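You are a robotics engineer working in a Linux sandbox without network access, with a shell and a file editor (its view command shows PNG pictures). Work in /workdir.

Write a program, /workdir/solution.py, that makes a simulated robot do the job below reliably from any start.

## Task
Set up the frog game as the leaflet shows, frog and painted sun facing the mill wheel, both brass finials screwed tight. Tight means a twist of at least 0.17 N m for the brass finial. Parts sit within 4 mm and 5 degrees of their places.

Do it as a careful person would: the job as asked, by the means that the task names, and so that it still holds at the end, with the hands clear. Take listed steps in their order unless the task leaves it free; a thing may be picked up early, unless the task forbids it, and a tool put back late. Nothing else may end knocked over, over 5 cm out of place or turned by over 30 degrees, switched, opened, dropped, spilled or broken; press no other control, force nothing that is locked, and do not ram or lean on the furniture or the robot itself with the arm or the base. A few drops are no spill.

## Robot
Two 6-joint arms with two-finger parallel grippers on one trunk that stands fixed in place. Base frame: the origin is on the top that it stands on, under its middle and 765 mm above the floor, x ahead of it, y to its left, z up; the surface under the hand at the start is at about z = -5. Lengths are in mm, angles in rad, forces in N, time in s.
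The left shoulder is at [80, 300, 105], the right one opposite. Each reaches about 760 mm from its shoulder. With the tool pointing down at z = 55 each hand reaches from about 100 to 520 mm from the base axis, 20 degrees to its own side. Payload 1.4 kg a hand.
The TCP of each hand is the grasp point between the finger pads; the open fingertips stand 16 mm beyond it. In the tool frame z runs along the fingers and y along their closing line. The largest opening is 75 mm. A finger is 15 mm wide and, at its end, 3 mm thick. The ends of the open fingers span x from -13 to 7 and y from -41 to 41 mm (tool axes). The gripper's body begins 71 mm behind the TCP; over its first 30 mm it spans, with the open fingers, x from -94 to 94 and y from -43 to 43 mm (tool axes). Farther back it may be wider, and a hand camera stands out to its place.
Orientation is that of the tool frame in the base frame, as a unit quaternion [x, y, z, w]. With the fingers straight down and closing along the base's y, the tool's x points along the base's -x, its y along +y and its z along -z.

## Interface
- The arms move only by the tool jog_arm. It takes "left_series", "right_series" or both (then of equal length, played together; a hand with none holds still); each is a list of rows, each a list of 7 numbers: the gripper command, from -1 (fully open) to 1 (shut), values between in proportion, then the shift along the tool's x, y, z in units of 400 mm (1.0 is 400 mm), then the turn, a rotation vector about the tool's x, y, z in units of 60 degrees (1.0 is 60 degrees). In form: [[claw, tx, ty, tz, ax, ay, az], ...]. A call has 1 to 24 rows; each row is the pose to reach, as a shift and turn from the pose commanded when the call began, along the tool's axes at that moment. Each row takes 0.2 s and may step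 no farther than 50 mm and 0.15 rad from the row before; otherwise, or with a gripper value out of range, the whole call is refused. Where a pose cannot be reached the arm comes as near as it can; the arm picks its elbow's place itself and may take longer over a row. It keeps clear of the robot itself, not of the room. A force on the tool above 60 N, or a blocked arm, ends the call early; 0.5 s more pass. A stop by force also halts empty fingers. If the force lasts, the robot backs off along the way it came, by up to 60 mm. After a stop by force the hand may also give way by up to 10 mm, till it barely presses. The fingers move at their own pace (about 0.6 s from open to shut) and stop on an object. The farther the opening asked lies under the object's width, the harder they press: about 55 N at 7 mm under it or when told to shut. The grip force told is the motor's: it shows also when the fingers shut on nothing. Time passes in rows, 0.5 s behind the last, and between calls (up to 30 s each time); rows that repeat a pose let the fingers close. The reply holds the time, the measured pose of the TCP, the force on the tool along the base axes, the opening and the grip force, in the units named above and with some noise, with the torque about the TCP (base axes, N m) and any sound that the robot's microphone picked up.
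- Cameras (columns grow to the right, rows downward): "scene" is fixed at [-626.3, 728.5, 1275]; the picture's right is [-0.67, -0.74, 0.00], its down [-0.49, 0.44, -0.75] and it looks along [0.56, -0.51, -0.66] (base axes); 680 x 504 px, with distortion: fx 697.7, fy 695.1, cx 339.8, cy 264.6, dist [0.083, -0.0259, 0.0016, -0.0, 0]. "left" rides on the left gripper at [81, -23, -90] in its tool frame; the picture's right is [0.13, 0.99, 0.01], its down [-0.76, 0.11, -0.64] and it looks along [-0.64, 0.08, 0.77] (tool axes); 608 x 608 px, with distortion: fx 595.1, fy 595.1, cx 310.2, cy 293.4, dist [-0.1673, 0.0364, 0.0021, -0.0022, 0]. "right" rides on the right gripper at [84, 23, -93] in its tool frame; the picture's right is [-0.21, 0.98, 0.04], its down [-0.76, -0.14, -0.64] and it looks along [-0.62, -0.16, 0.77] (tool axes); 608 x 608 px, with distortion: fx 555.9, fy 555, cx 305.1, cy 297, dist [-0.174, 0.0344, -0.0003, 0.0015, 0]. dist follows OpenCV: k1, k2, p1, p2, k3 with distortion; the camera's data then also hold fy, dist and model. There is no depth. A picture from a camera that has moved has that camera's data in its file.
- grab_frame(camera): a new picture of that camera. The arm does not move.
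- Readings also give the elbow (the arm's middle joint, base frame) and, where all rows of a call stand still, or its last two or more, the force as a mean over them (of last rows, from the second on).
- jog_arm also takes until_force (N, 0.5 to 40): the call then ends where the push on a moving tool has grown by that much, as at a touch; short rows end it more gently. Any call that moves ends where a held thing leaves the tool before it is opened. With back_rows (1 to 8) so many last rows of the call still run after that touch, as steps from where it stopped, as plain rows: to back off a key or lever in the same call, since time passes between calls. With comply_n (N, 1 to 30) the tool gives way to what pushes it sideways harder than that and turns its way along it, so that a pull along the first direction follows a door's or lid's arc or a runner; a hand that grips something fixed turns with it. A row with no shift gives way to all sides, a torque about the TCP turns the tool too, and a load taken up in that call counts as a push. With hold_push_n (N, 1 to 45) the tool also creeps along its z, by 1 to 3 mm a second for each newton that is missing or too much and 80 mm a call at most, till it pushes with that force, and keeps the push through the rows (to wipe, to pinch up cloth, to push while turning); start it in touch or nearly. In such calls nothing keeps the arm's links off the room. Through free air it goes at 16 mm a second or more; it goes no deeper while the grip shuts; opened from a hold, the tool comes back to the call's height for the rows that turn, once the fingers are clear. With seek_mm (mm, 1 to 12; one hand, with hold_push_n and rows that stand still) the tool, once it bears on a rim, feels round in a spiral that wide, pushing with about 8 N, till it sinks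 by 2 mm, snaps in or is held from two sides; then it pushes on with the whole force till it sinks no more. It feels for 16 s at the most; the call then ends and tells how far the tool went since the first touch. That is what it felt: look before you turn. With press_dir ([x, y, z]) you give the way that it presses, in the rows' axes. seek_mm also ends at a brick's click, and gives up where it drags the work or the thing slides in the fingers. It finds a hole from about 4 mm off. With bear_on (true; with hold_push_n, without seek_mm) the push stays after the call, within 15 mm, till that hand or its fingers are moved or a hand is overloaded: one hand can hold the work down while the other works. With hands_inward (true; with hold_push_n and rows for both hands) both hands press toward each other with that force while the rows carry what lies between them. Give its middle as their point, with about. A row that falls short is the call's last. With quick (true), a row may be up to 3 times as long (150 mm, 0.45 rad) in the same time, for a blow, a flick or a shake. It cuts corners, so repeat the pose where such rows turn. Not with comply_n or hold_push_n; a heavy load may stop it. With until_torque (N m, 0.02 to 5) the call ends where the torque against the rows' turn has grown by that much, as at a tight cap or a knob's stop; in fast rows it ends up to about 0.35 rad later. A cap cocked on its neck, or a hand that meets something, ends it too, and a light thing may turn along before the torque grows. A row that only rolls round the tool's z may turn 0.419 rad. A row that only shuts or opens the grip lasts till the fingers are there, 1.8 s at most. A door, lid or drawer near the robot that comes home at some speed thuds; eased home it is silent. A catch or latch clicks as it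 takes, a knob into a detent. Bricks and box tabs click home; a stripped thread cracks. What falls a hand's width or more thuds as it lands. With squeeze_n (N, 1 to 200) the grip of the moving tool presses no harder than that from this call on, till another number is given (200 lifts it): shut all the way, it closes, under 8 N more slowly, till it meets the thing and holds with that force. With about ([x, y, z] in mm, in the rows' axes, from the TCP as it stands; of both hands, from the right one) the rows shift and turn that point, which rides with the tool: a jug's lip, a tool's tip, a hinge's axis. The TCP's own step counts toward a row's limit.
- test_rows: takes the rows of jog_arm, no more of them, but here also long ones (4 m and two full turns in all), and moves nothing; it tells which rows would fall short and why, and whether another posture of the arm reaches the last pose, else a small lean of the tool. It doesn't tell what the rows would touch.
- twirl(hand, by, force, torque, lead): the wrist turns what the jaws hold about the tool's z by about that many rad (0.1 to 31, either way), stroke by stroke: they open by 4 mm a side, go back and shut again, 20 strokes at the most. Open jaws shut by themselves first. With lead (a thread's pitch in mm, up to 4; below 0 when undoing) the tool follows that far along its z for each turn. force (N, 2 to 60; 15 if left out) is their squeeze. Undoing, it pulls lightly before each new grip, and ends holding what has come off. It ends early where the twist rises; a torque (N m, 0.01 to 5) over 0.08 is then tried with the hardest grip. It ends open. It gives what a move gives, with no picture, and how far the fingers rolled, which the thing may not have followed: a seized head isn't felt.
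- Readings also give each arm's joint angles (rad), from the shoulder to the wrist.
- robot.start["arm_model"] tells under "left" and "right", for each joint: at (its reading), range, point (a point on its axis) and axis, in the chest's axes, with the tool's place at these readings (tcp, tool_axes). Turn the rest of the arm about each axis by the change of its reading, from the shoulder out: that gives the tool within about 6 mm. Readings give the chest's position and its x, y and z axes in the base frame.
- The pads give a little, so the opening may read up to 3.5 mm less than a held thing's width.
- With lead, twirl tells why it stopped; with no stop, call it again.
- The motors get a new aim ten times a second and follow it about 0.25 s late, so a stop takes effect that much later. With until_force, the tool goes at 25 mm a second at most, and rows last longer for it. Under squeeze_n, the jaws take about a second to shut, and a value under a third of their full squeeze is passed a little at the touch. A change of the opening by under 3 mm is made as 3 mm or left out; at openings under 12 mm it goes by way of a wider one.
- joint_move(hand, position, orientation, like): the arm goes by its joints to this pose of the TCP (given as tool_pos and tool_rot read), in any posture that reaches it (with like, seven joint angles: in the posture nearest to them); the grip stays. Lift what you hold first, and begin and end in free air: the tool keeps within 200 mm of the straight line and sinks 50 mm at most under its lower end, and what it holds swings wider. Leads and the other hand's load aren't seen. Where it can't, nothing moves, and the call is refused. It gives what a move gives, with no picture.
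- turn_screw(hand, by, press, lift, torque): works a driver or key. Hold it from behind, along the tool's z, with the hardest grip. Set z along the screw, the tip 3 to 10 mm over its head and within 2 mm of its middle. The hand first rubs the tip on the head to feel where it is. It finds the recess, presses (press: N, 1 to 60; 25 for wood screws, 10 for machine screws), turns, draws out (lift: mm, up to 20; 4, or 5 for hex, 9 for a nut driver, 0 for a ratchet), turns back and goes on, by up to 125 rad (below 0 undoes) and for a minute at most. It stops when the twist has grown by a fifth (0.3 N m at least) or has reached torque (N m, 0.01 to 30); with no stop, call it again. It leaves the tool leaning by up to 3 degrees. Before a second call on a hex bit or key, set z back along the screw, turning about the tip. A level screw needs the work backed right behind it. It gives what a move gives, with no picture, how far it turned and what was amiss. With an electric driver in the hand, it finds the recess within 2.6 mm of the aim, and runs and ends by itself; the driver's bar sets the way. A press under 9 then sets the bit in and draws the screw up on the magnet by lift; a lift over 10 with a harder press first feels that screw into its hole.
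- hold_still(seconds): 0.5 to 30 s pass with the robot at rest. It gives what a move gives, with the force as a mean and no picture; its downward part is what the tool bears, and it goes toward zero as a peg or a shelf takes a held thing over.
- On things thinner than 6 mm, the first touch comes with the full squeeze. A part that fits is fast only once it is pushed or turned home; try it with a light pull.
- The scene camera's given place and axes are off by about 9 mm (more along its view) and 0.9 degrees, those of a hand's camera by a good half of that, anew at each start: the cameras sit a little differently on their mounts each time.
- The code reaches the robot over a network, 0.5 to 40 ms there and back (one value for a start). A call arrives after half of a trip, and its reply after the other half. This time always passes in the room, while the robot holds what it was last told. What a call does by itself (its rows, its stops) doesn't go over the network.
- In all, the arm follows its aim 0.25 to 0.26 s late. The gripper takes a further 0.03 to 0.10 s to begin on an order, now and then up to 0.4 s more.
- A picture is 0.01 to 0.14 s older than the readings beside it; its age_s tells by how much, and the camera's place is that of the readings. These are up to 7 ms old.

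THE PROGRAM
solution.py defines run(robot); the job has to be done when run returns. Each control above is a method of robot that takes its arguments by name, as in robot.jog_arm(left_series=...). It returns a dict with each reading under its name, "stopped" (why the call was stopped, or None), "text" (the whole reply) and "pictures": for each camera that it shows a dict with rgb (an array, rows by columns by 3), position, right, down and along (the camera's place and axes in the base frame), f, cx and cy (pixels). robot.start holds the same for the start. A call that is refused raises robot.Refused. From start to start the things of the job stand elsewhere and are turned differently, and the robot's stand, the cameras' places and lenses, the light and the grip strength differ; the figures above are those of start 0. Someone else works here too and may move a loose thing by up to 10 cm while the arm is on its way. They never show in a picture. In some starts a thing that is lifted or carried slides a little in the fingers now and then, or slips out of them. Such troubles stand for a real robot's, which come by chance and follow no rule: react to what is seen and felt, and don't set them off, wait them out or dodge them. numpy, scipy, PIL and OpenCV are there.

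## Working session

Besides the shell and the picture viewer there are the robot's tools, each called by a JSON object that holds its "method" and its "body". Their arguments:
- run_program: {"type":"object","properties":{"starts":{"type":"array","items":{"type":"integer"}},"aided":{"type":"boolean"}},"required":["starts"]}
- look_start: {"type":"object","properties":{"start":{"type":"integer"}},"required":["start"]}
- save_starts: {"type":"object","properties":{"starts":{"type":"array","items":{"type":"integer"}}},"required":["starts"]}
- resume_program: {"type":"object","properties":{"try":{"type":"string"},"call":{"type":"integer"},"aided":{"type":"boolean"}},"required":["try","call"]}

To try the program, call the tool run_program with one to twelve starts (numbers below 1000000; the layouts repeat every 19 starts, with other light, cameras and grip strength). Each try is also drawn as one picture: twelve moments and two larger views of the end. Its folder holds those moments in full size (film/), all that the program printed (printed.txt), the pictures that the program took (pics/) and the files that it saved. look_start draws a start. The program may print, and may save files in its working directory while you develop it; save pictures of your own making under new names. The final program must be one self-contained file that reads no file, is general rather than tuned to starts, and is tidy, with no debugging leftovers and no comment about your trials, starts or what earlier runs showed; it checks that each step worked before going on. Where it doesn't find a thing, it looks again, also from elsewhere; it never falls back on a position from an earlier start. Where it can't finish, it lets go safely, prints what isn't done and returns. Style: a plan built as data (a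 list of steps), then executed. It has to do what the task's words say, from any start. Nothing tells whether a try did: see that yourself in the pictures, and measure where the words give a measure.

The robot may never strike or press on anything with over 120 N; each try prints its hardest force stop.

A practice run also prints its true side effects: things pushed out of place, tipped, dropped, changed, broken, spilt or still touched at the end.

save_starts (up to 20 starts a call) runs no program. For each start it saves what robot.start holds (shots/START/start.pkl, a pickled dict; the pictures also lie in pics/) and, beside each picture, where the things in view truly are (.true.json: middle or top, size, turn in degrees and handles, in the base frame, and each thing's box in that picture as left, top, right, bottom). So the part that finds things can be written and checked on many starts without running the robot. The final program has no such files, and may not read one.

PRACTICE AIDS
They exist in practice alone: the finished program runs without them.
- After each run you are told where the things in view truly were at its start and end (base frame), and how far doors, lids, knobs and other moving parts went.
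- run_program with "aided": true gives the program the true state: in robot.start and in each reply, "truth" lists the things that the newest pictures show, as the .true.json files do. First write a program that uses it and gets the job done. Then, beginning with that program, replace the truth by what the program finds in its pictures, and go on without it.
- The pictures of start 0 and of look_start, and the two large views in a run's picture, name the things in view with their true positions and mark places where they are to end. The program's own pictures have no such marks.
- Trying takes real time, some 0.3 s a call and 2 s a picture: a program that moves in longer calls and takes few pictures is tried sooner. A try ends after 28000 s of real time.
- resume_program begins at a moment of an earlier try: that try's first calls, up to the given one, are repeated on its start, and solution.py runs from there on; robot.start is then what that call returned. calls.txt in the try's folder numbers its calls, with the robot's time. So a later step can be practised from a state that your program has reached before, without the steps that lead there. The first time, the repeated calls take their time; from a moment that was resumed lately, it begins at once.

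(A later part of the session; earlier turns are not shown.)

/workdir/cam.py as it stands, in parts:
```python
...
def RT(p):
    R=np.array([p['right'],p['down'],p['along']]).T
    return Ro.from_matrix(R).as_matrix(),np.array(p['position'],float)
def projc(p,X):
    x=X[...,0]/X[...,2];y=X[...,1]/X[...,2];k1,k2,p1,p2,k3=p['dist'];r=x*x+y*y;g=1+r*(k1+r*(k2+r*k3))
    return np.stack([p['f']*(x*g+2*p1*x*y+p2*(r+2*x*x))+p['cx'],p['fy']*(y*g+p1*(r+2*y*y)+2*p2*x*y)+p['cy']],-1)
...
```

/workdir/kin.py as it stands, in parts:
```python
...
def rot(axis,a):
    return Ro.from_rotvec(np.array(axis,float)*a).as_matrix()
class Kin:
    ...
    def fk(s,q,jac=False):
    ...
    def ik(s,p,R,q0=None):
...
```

View /workdir/v/a.png

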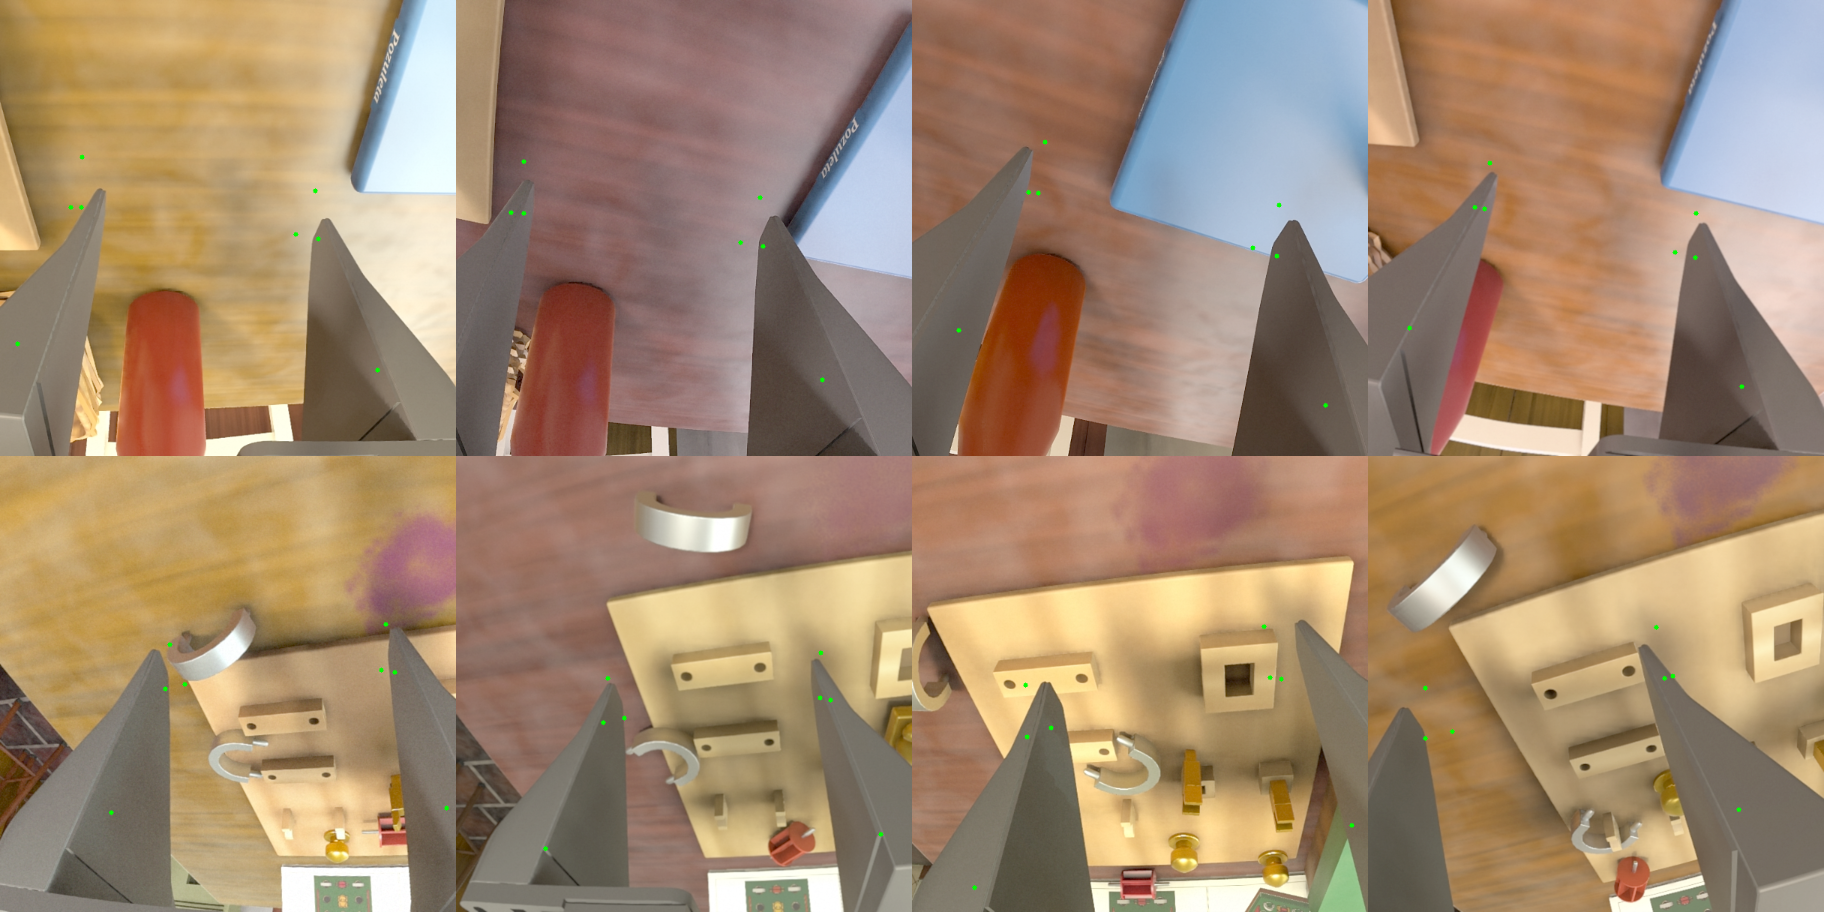

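```bash
cd /workdir; cat > cabfit.py <<'E'
from cam import *
import itertools
def T4(R,t):
    T=np.eye(4);T[:3,:3]=R;T[:3,3]=t;return T
def inv(T): return T4(T[:3,:3].T,-T[:3,:3].T@T[:3,3])
def ap(T,X): return X@T[:3,:3].T+T[:3,3]
def ex6(v): return T4(Ro.from_rotvec(v[3:]).as_matrix(),v[:3])
G0=dict(xa=-80,xb=-5,xc=70,ry=80,ro=18.5,ri=16,rz=0.5,fx=5,fl=12,fw=8,kx=-80,ky=27,kl=5,kw=3.5,px=-80,py=80,ps=24,pr=3,sx=-22,sy=125,sl=15.5,sw=3.5,ox=108,oy=125,ol=8,x0=-127,x1=127,y1=142)
def rings(g): return [(g['xa'],y) for y in(-g['ry'],0,g['ry'])]+[(g['xb'],y) for y in(-g['ry'],g['ry'])]+[(g['xc'],y) for y in(-g['ry'],0,g['ry'])]
def cabedges(g):
    P=[];N=[];K=[]
    def circ(x,y,r,z,n,k):
        for a in np.arange(n)*2*np.pi/n:
            P.append((x+r*np.cos(a),y+r*np.sin(a),z));N.append((np.cos(a),np.sin(a),0));K.append(k)
    def rect(x,y,l,w,n,m,k):
        for s in(-1,1):
            for u in (np.arange(n)+.5)/n*1.6-.8: P.append((x+u*l,y+s*w,0));N.append((0,s,0));K.append(k)
            for u in (np.arange(m)+.5)/m*1.6-.8: P.append((x+s*l,y+u*w,0));N.append((s,0,0));K.append(k)
    for x,y in rings(g): circ(x,y,g['ro'],0,28,1);circ(x,y,g['ri'],g['rz'],28,2)
    rect(g['fx'],0,g['fl'],g['fw'],8,6,0)
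    for s in(-1,1):
        rect(g['kx'],s*g['ky'],g['kl'],g['kw'],4,3,0);rect(g['sx'],s*g['sy'],g['sl'],g['sw'],10,3,0);rect(g['ox'],s*g['oy'],g['ol'],g['ol'],6,6,0)
        for u in(-1,1): circ(g['px'],s*g['py']+u*g['ps'],g['pr'],0,10,0)
    rect((g['x0']+g['x1'])/2,0,(g['x1']-g['x0'])/2,g['y1'],40,40,3)
    return np.array(P),np.array(N,float),np.array(K)
def samp(im,uv):
    return cv2.remap(im,uv[...,0].astype(np.float32),uv[...,1].astype(np.float32),cv2.INTER_LINEAR,borderMode=cv2.BORDER_REPLICATE)
def prep(p):
    if 'im' not in p: p['im']=cv2.GaussianBlur(p['rgb'].astype(np.float32)/255,(0,0),0.8)
    return p['im']
def measure(p,T,E,L):
    P,N,K=E; im=prep(p); X=ap(T,P); ok=X[:,2]>30; X[~ok]=(0,0,100)
    ok&=(np.hypot(X[:,0],X[:,1])<X[:,2]*.95)
    u=projc(p,X); t=projc(p,X+np.cross([0,0,1],N)@T[:3,:3].T*.1)-u; n=np.c_[t[:,1],-t[:,0]]; n/=np.linalg.norm(n,axis=1)[:,None]+1e-9
    n*=np.sign(((projc(p,X+N@T[:3,:3].T*.1)-u)*n).sum(1))[:,None]
    ok&=(u>4).all(1)&(u<np.array(im.shape[1::-1])-5).all(1)
    s=np.arange(-L-1,L+1.01,.5); c=samp(im,u[:,None]+s[None,:,None]*n[:,None]); d=c[:,2:]-c[:,:-2]; m=(c[:,2:]+c[:,:-2]).mean(2)/2+.15
    e=np.where(K[:,None]==0,d[...,1],np.where(K[:,None]==1,d[...,1]*.6-d[...,0],np.where(K[:,None]==2,d[...,0],np.linalg.norm(d,axis=2))))
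    e=np.maximum(e,0); s=s[1:-1]
    w=e*np.exp(-.5*(s/(L*.8))**2); i=w[:,1:-1].argmax(1)+1; r=np.arange(len(P))
    a,b,c_=e[r,i-1],e[r,i],e[r,i+1]; pk=(b>=a)&(b>=c_)
    off=s[i]+.5*np.clip(.5*(a-c_)/(a-2*b+c_-1e-9),-1,1)
    st=np.clip(b/m[r,i]/.08,0,1)**2*pk*ok
    return u+off[:,None]*n,n,st,ok
def refine(p,T,E,Ls=(10,6,4,3,2,2)):
    for L in Ls:
        m,n,st,ok=measure(p,T,E,L)
        for it in range(3):
            X=ap(T,E[0]);X[~ok]=(0,0,100); r=((projc(p,X)-m)*n).sum(1)
            J=np.array([((projc(p,ap(ex6(np.eye(6)[k]*1e-4),X))-m)*n).sum(1)-r for k in range(6)]).T/1e-4
            w=st/(1+(r/(L*.25))**2)
            T=ex6(-np.linalg.solve((J.T*w)@J+np.eye(6)*1e-3,(J.T*w)@r))@T
    return T,(st*(np.abs(r)<1)).sum(),ok.sum()
def init(p,T,g):
    s=1.; xs=np.arange(-230,230,1/s); X=np.stack(list(np.meshgrid(xs,xs))+[np.zeros((len(xs),)*2)],-1)
    Xc=ap(T,X); bad=(Xc[...,2]<40)|(np.hypot(Xc[...,0],Xc[...,1])>Xc[...,2]); Xc[bad]=(0,0,1); uv=projc(p,Xc); uv[bad]=-9
    o=cv2.remap(prep(p),uv[...,0].astype(np.float32),uv[...,1].astype(np.float32),1); l=np.log(o[...,1]+.06)
    inner=cv2.GaussianBlur(l,(0,0),5); sm=cv2.GaussianBlur(l,(0,0),3)
    outs=np.sort([np.roll(sm,(int(25*np.sin(a)),int(25*np.cos(a))),(0,1)) for a in np.arange(12)*np.pi/6],0)
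    resp=outs[2]-inner; pk=np.argwhere((resp==cv2.dilate(resp,np.ones((31,31))))&(resp>.2))
    pk=pk[np.argsort(-resp[tuple(pk.T)])[:10]]; B=(pk[:,1]+1j*pk[:,0])/s-230-230j; M=np.array([x+1j*y for x,y in rings(g)])
    H={}
    for i,j in itertools.combinations(range(len(B)),2):
        for a,b in itertools.permutations(range(8),2):
            z=(B[i]-B[j])/(M[a]-M[b])
            if abs(np.log(z))>.35: continue
            t=B[i]-z*M[a]
            if abs(t)>110: continue
            D=np.abs((z*M+t)[:,None]-B); k=tuple((m,int(D[m].argmin())) for m in range(8) if D[m].min()<18)
            H[k]=len(k)
    out=[]
    for k in sorted(H,key=lambda k:-H[k])[:5]:
        O=np.array([(M[m].real,M[m].imag,0) for m,b in k]); U=np.array([uv[tuple(pk[b])] for m,b in k]); Tk=T.copy(); v=np.zeros(6)
        from scipy.optimize import least_squares
        v=least_squares(lambda v:np.r_[(projc(p,ap(ex6(v)@T,O))-U).ravel()/3,v[:3]/25,v[3:]/.1],v).x
        out.append(ex6(v)@T)
    return out
E
cat > fitall.py <<'E'
from cabfit import *
import sys
E=cabedges(G0)
for run in sys.argv[1:]:
    L=pickle.load(open(run+'/log.pkl','rb')); c=[t for t in L[0]['truth'] if 'cabinet' in t['name']][0]
    W=T4(Ro.from_euler('z',c['yaw']+90,degrees=True).as_matrix(),c['centre'][:2]+[c['foot_top_z'][1]])
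    out=[]
    for i,r in enumerate(L[1:]):
        h=list(r['pictures'])[0];p=r['pictures'][h]; T0=inv(T4(*RT(p)))@W
        res=[refine(p,T,E) for T in init(p,T0,G0)]
        if not res: print(i,'none');continue
        T,n,m=max(res,key=lambda a:a[1]); out.append((i,h,T,n,m))
    print(run,[(i,int(n),int(m)) for i,h,T,n,m in out if n<.3*m],len(out),np.mean([a[3] for a in out]))
    pickle.dump((W,out),open(run+'/fit.pkl','wb'))
E
time python3 fitall.py runs/008_start0 runs/008_start7 runs/008_start15
cat > ba.py <<'E'
from cabfit import *
g=dict(G0); keys=[k for k in g if k not in('y1',)]
V=[]
for run in('runs/008_start0','runs/008_start7','runs/008_start15'):
    L=pickle.load(open(run+'/log.pkl','rb'))[1:]; W,out=pickle.load(open(run+'/fit.pkl','rb'))
    V+=[[L[i]['pictures'][h],T,run,i,h] for i,h,T,n,m in out if n>.25*m]
for it in range(6):
    E=cabedges(g); dP=np.array([cabedges({**g,k:g[k]+1})[0]-E[0] for k in keys]); A=0;b=0;rs=[]
    for v in V:
        p=v[0]; v[1],_,_=refine(p,v[1],E,(3,2)); T=v[1]; Lp=6 if it<2 else 3 if it<4 else 2
        m,n,st,ok=measure(p,T,E,Lp); X=ap(T,E[0]);X[~ok]=(0,0,100); f=lambda X:((projc(p,X)-m)*n).sum(1); r=f(X)
        J=np.array([f(ap(ex6(np.eye(6)[k]*1e-4),X))-r for k in range(6)]).T/1e-4
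        Jg=np.array([f(X+d@T[:3,:3].T*1e-3)-r for d in dP]).T/1e-3
        w=st/(1+(r/(Lp*.3))**2); Hh=np.linalg.inv((J.T*w)@J+1e-6*np.eye(6)); C=(Jg.T*w)@J
        A=A+(Jg.T*w)@Jg-C@Hh@C.T; b=b+(Jg.T*w)@r-C@Hh@((J.T*w)@r); rs.append(np.median(np.abs(r[st>.8])))
    d=-np.linalg.solve(A+np.eye(len(keys))*1,b)
    for k,x in zip(keys,d): g[k]+=x
    sh=(g['x0']+g['x1'])/2
    print(np.mean(rs))
print({k:round(float(v),2) for k,v in g.items()})
pickle.dump((g,[v[1:] for v in V]),open('ba.pkl','wb'))
E
time python3 ba.py
```

```text
runs/008_start0 [(0, 212, 783), (3, 219, 765), (6, 164, 733), (7, 218, 798), (8, 211, 713), (9, 236, 797), (10, 190, 641), (11, 169, 685), (12, 206, 745), (13, 195, 719), (15, 193, 724), (19, 216, 782), (20, 182, 701), (21, 179, 670), (22, 158, 580), (24, 186, 645), (25, 204, 772), (26, 200, 713), (27, 229, 788), (29, 167, 571), (34, 204, 783), (37, 230, 791), (39, 173, 706), (46, 187, 698), (50, 222, 804), (51, 202, 694), (52, 229, 803), (54, 154, 794), (55, 169, 734)] 56 225.57956
47 none
runs/008_start7 [(3, 168, 665), (4, 202, 679), (7, 205, 771), (10, 174, 687), (11, 159, 671), (12, 233, 800), (13, 171, 660), (14, 175, 731), (15, 223, 804), (17, 210, 777), (18, 235, 798), (21, 205, 790), (22, 178, 708), (23, 117, 692), (26, 197, 686), (27, 189, 653), (28, 196, 695), (29, 213, 799), (31, 174, 676), (35, 187, 788), (38, 177, 601), (39, 217, 787), (40, 155, 746), (41, 212, 804), (43, 200, 790), (45, 59, 797), (46, 196, 792), (49, 200, 726), (51, 221, 803), (52, 210, 785), (53, 218, 804)] 55 229.43259
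runs/008_start15 [(4, 157, 709), (5, 164, 655), (6, 143, 683), (7, 173, 641), (8, 226, 787), (9, 80, 755), (10, 150, 634), (11, 174, 710), (14, 173, 672), (15, 214, 730), (17, 186, 727), (18, 181, 642), (19, 88, 625), (20, 216, 768), (21, 159, 591), (22, 180, 705), (23, 142, 645), (25, 221, 779), (26, 139, 499), (27, 70, 615), (28, 199, 695), (29, 189, 672), (31, 161, 714), (34, 224, 787), (35, 197, 726), (36, 158, 673), (38, 129, 649), (53, 94, 770)] 56 218.39893
0.711069931456435
0.24604570660508418
0.15424118878751503
0.14959864277285276
0.12384520376649828
0.1240476595945673
{'xa': -80.77, 'xb': -5.83, 'xc': 69.08, 'ry': 79.98, 'ro': 19.33, 'ri': 16.72, 'rz': 0.33, 'fx': 4.16, 'fl': 12.06, 'fw': 8.09, 'kx': -80.77, 'ky': 27.0, 'kl': 5.11, 'kw': 4.12, 'px': -80.76, 'py': 79.97, 'ps': 23.99, 'pr': 3.21, 'sx': -25.8, 'sy': 124.96, 'sl': 15.84, 'sw': 3.34, 'ox': 114.04, 'oy': 124.92, 'ol': 8.05, 'x0': -128.37, 'x1': 131.03, 'y1': 142.0}
real	0m21.223s
user	0m20.777s
sys	0m0.723s

real	0m7.549s
user	0m7.318s
sys	0m0.425s
```

```bash
cd /workdir; sed -i 's/^G0=.*/G0=dict(xa=-85,xb=-10,xc=65,ry=80,ro=19.3,ri=16.7,rz=0.35,fx=0,fl=12.05,fw=8.1,kx=-85,ky=27,kl=5.1,kw=4.1,px=-85,py=80,ps=24,pr=3.2,sx=-30,sy=125,sl=15.85,sw=3.35,ox=110,oy=125,ol=8.05,x0=-127,x1=127,y1=142)/' cabfit.py; python3 fitall.py runs/008_start0 runs/008_start7 runs/008_start15; python3 ba.py | tail -2
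cat > kcal.py <<'E'
from cabfit import *
from kin import *
from scipy.optimize import least_squares
import sys
for run in sys.argv[1:]:
  L=pickle.load(open(run+'/log.pkl','rb')); s=L[0];L=L[1:]; W,out=pickle.load(open(run+'/fit.pkl','rb'))
  for h in('right','left'):
    K=Kin(s['arm_model'][h]); Tt=T4(Ro.from_quat(s[h+'_tool_rot']).as_matrix(),s[h+'_tool_pos'])
    D=[]
    C=[inv(T4(*K.fk(np.array(L[i]['before'][h+'_joint angles'])[K.idx])))@T4(*RT(L[i]['pictures'][h])) for i,hh,T,n,m in out if hh==h]
    C=T4(Ro.from_matrix([c[:3,:3] for c in C]).mean().as_matrix(),np.median([c[:3,3] for c in C],0))
    for i,hh,T,n,m in out:
        if hh!=h or n<.4*m: continue
        q0=np.array(L[i]['before'][h+'_joint angles'])[K.idx]; Tr=T4(*RT(L[i]['pictures'][h]))@inv(C)
        q,e=K.ik(Tr[:3,3],Tr[:3,:3],q0)
        qp=np.array(L[i-1]['before'][h+'_joint angles'])[K.idx]
        qc=K.ik(*L[i]['cmd'],q0)[0]
        D.append((q,W@inv(T),np.sign(q-qp),q-q0,q-qc))
        if i<8:
            Tt=W@inv(T)@inv(C); print(i,q,'err pos',Tt[:3,3]-Tr[:3,3],'rot(tool)',np.degrees(Ro.from_matrix(Tr[:3,:3].T@Tt[:3,:3]).as_rotvec()),'creep',np.degrees(q-q0))
    pickle.dump((K,C,D,W),open(f'{run}/k_{h}.pkl','wb'))
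    print(run,h,len(D),'cmd err deg',np.degrees(np.std([d[4] for d in D],0)),np.degrees(np.mean([d[4]*d[2] for d in D],0)))
E
python3 kcal.py runs/008_start0 runs/008_start7 runs/008_start15
```

```text
runs/008_start0 [] 56 504.11014
47 none
runs/008_start7 [(45, 84, 804)] 55 460.01868
runs/008_start15 [(9, 58, 763), (27, 158, 611), (53, 115, 779)] 56 466.14322
0.12073654378654711
{'xa': -84.92, 'xb': -9.99, 'xc': 64.91, 'ry': 79.98, 'ro': 19.32, 'ri': 16.73, 'rz': 0.33, 'fx': 0.0, 'fl': 12.06, 'fw': 8.11, 'kx': -84.93, 'ky': 27.0, 'kl': 5.12, 'kw': 4.13, 'px': -84.92, 'py': 79.98, 'ps': 23.99, 'pr': 3.22, 'sx': -29.96, 'sy': 124.96, 'sl': 15.85, 'sw': 3.35, 'ox': 109.89, 'oy': 124.92, 'ol': 8.05, 'x0': -126.96, 'x1': 126.88, 'y1': 142.0}Traceback (most recent call last):
  File "/workdir/kcal.py", line 10, in <module>
    C=[inv(T4(*K.fk(np.array(L[i]['before'][h+'_joint angles'])[K.idx])))@T4(*RT(L[i]['pictures'][h])) for i,hh,T,n,m in out if hh==h]
           ~~^^^^^^^^^^^^^^^^^^^^^^^^^^^^^^^^^^^^^^^^^^^^^^^^^^^^^^^^^^^
  File "/workdir/cabfit.py", line 4, in T4
    T=np.eye(4);T[:3,:3]=R;T[:3,3]=t;return T
                           ~^^^^^^
ValueError: could not broadcast input array from shape (3,3) into shape (3,)
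```

```bash
cd /workdir; sed -i "s/T4(\*K.fk(np.array(L\[i\]\['before'\]\[h+'_joint angles'\])\[K.idx\]))/T4(*K.fk(np.array(L[i]['before'][h+'_joint angles'])[K.idx])[::-1])/; s/if i<8:/if i<5:/" kcal.py; python3 kcal.py runs/008_start0 runs/008_start7 runs/008_start15
cat > kcal2.py <<'E'
from cabfit import *
from kin import *
from scipy.optimize import least_squares
import sys
def grav(K,q):
    p,R,J,P=K.fk(q,True); A=J[3:].T
    com=[None,(P[1]+P[2])/2,(P[2]+P[3])/2,P[3]*.3+P[4]*.7,P[5],P[5]*.7+p*.3]; m=[0,1.4,1.0,.45,.4,.7]
    return np.array([sum(m[k]*9.81e-3*np.cross(com[k]-P[j],[0,0,-1])@A[j] for k in range(max(j,1),6)) for j in range(6)])
for run in sys.argv[1:]:
  for h in('right','left'):
    K,C,D,W=pickle.load(open(f'{run}/k_{h}.pkl','rb'))
    G=[grav(K,d[0]) for d in D]
    for name,use in (('off',(0,)),('off+grav',(0,1)),('off+grav+sign',(0,1,2)),('off+grav+dir',(0,1,3)),('off+grav+gain',(0,1,4))):
        def res(v,raw=False):
            o=[]
            for d,g in zip(D,G):
                f=[np.ones(6),g,np.tanh(g/.05),d[2],d[0]-[0,.5,1.3,1,1.57,0]]
                q=d[0]+sum(v[12+6*i:18+6*i]*f[u] for i,u in enumerate(use))
                T=ex6(v[:6])@T4(*K.fk(q)[::-1])@C@ex6(v[6:12]); e=inv(T)@d[1]
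                o.append(np.r_[ap(e,np.array([0,0,250.]))-[0,0,250],Ro.from_matrix(e[:3,:3]).as_rotvec()*200])
            if raw: return np.array(o)
            return np.r_[np.ravel(o),v[:3]/2,v[3:6]/.01,v[6:9]/20,v[9:12]/.02,v[12:]/.2]
        v=least_squares(res,np.zeros(12+6*len(use)),loss='soft_l1').x; r=res(v,True)
        print(run[-7:],h,name,'rms',np.sqrt((r**2).mean(0)))
        if name in('off+grav+dir',) or name=='off': print('    W',v[:3],np.degrees(v[3:6]),'C',v[6:9],np.degrees(v[9:12]),np.degrees(v[12:]).reshape(-1,6).round(2).tolist())
E
python3 kcal2.py runs/008_start0 runs/008_start7
```

```text
0 [ 0.38 -0.17  1.92  1.1   1.77 -0.78] err pos [5.71 0.98 3.51] rot(tool) [-0.1   0.36 -2.78] creep [-0.02  0.01 -0.03 -0.01  0.07  0.03]
1 [ 0.44 -0.45  2.07  1.12  1.56  0.  ] err pos [ 4.01 -5.01  1.27] rot(tool) [ 0.72  0.51 -2.86] creep [ 0.02  0.02  0.02 -0.02 -0.07 -0.03]
2 [ 0.45 -0.1   1.75  1.27  1.78 -0.76] err pos [5.93 3.21 3.33] rot(tool) [-0.07  0.38 -3.07] creep [ 0.02  0.04 -0.03 -0.06 -0.    0.04]
3 [ 0.27 -0.12  1.88  1.15  1.56 -0.25] err pos [ 4.25 -2.86  2.59] rot(tool) [ 0.25  0.37 -2.98] creep [ 0.02  0.   -0.11  0.04  0.   -0.05]
4 [0.44 0.22 1.4  1.39 1.69 0.01] err pos [ 4.94 -4.77  3.26] rot(tool) [ 0.37  0.65 -2.72] creep [ 0.07  0.    0.02 -0.08  0.07  0.03]
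runs/008_start0 right 40 cmd err deg [0.19 0.23 0.33 0.25 0.22 0.27] [-0.11 -0.17 -0.19 -0.09 -0.16 -0.18]
runs/008_start0 left 16 cmd err deg [0.19 0.44 0.81 0.51 0.16 0.18] [-0.1  -0.3  -0.33 -0.31 -0.09 -0.09]
0 [0.43 0.02 1.53 1.45 1.58 0.02] err pos [-4.35  0.69  3.86] rot(tool) [ 1.17 -3.28 -2.42] creep [ 0.07  0.04 -0.05 -0.06  0.    0.02]
1 [-0.08  0.01  1.53  1.47  1.56 -1.44] err pos [ 2.03 -4.23  8.36] rot(tool) [ 3.79  0.06 -2.47] creep [-0.04  0.07  0.01 -0.05  0.06  0.01]
2 [ 0.4  -0.12  1.86  1.18  1.77 -0.81] err pos [0.12 0.95 8.69] rot(tool) [ 3.14 -1.57 -1.74] creep [ 0.08 -0.01 -0.03  0.06  0.01  0.07]
3 [0.48 0.22 1.49 1.3  1.7  0.06] err pos [-4.23  0.71  4.52] rot(tool) [ 1.01 -3.15 -1.96] creep [-0.03 -0.01 -0.06 -0.02  0.05  0.03]
4 [ 0.46  0.26  1.39  1.48  1.6  -0.08] err pos [-2.43  1.48  3.06] rot(tool) [ 1.48 -3.18 -2.4 ] creep [-0.01 -0.11  0.06 -0.01  0.06  0.07]
runs/008_start7 right 40 cmd err deg [0.2  0.25 0.25 0.22 0.23 0.27] [-0.15 -0.18 -0.11 -0.09 -0.17 -0.21]
runs/008_start7 left 14 cmd err deg [0.19 0.29 0.5  0.35 0.23 0.31] [-0.16 -0.18 -0.05 -0.28 -0.19 -0.29]
0 [-0.05 -0.2   1.98  1.03  1.64 -1.19] err pos [ 6.85  6.13 -6.68] rot(tool) [-4.21 -0.65  2.47] creep [ 0.06  0.05 -0.01 -0.01  0.11 -0.01]
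1 [-0.14 -0.46  2.08  1.18  1.34 -0.54] err pos [ 8.5   1.07 -3.45] rot(tool) [-3.31  1.68  3.34] creep [-0.    0.01 -0.    0.01  0.04  0.07]
2 [ 0.03 -0.17  1.83  1.2   1.68 -1.16] err pos [ 6.34  4.87 -6.9 ] rot(tool) [-4.21 -0.5   2.48] creep [ 0.03  0.07 -0.08  0.06  0.01 -0.04]
3 [-0.04  0.42  1.25  1.42  1.57  1.8 ] err pos [-8.28 -7.07 -3.46] rot(tool) [3.44 0.1  2.51] creep [-0.02  0.04 -0.09  0.03  0.09  0.03]
4 [-0.13 -0.1   1.87  1.16  1.47 -0.63] err pos [ 8.5   1.93 -2.8 ] rot(tool) [-3.6   1.47  3.  ] creep [ 0.09  0.08  0.01 -0.04  0.1   0.05]
runs/008_start15 right 38 cmd err deg [0.13 0.21 0.18 0.16 0.15 0.26] [-0.07 -0.15 -0.12 -0.11 -0.1  -0.2 ]
runs/008_start15 left 15 cmd err deg [ 7.71 21.89 15.98  6.76  4.59 42.22] [ 0.55 12.04 10.38  0.07  0.96 -9.49]
_start0 right off rms [0.62 0.46 0.42 0.25 0.39 0.37]
    W [ 0.7   2.27 -2.51] [-0.43 -0.69  0.59] C [-4.77  4.9  -0.05] [-0.28 -0.36 -0.28] [[-1.14, 0.17, 0.96, 0.05, -0.79, -3.24]]
_start0 right off+grav rms [0.59 0.4  0.4  0.16 0.39 0.34]
_start0 right off+grav+sign rms [0.59 0.4  0.38 0.16 0.39 0.35]
_start0 right off+grav+dir rms [0.28 0.23 0.2  0.16 0.18 0.19]
    W [ 0.81  2.13 -1.13] [-0.25 -1.11  0.69] C [-4.69  4.07  0.46] [-0.17 -0.35 -0.28] [[-1.16, 0.54, 0.95, -0.1, -0.7, -3.17], [-0.0, 0.02, -0.01, 0.26, 0.9, 0.77], [-0.15, 0.0, 0.0, 0.0, -0.04, -0.04]]
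_start0 right off+grav+gain rms [0.59 0.37 0.36 0.18 0.33 0.32]
_start0 left off rms [3.14 1.84 1.49 0.44 1.46 1.19]
    W [ 4.23  4.91 -0.95] [ 0.04 -0.16 -2.81] C [ 1.94  1.52 10.78] [-0.55  0.5   0.45] [[-3.35, 1.23, -0.2, 5.71, -1.2, -3.28]]
_start0 left off+grav rms [3.09 1.47 1.17 0.34 1.22 0.98]
_start0 left off+grav+sign rms [3.08 1.42 1.2  0.31 1.24 0.98]
_start0 left off+grav+dir rms [2.84 1.28 1.13 0.39 1.16 0.95]
    W [ 2.97  1.57 -0.06] [ 0.08 -0.27 -2.98] C [ 2.34  1.75 13.73] [0.1  0.33 0.3 ] [[-3.4, -1.39, 1.49, 4.73, -0.65, -3.06], [0.0, 0.19, -0.15, 1.28, 1.96, 1.3], [-0.07, -0.06, 0.02, 0.12, 0.0, -0.05]]
_start0 left off+grav+gain rms [3.   1.17 1.09 0.32 1.19 0.95]
_start7 right off rms [0.61 0.41 0.34 0.23 0.3  0.31]
    W [-2.67  7.27 -0.63] [-0.19 -0.12 -2.19] C [-4.58  0.38 -5.97] [-0.14 -0.28 -0.28] [[1.82, -0.06, 0.21, -3.36, 0.4, -2.78]]
_start7 right off+grav rms [0.58 0.4  0.32 0.22 0.3  0.28]
_start7 right off+grav+sign rms [0.56 0.4  0.32 0.2  0.28 0.29]
_start7 right off+grav+dir rms [0.39 0.25 0.18 0.15 0.19 0.19]
    W [-2.65  7.29 -0.3 ] [-0.06 -0.48 -2.03] C [-4.55 -0.33 -5.52] [ 0.01 -0.27 -0.27] [[1.7, 0.07, -0.59, -3.26, 0.43, -2.75], [-0.0, 0.03, 0.12, 0.08, 0.85, -0.68], [-0.11, -0.03, -0.03, -0.02, -0.04, -0.06]]
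_start7 right off+grav+gain rms [0.57 0.4  0.31 0.21 0.28 0.28]
_start7 left off rms [0.53 0.99 0.72 0.45 0.33 0.29]
    W [ 2.78  4.65 -1.65] [ 0.17 -0.44 -1.13] C [ 3.7  -3.04  0.25] [-0.14  0.43  0.29] [[-2.55, 0.48, 0.33, 2.61, -3.55, -0.49]]
_start7 left off+grav rms [0.49 0.93 0.63 0.39 0.27 0.28]
_start7 left off+grav+sign rms [0.51 0.88 0.62 0.33 0.26 0.25]
_start7 left off+grav+dir rms [0.44 0.33 0.34 0.26 0.27 0.21]
    W [ 2.78  3.18 -0.46] [-0.14 -0.68 -1.29] C [ 4.11 -3.73  0.28] [0.02 0.38 0.25] [[-2.76, 0.06, 1.14, 2.39, -3.56, -0.52], [0.0, 0.06, -0.12, 0.38, 1.48, 0.15], [-0.13, -0.04, 0.03, -0.01, -0.02, -0.03]]
_start7 left off+grav+gain rms [0.51 0.9  0.68 0.35 0.3  0.27]
```

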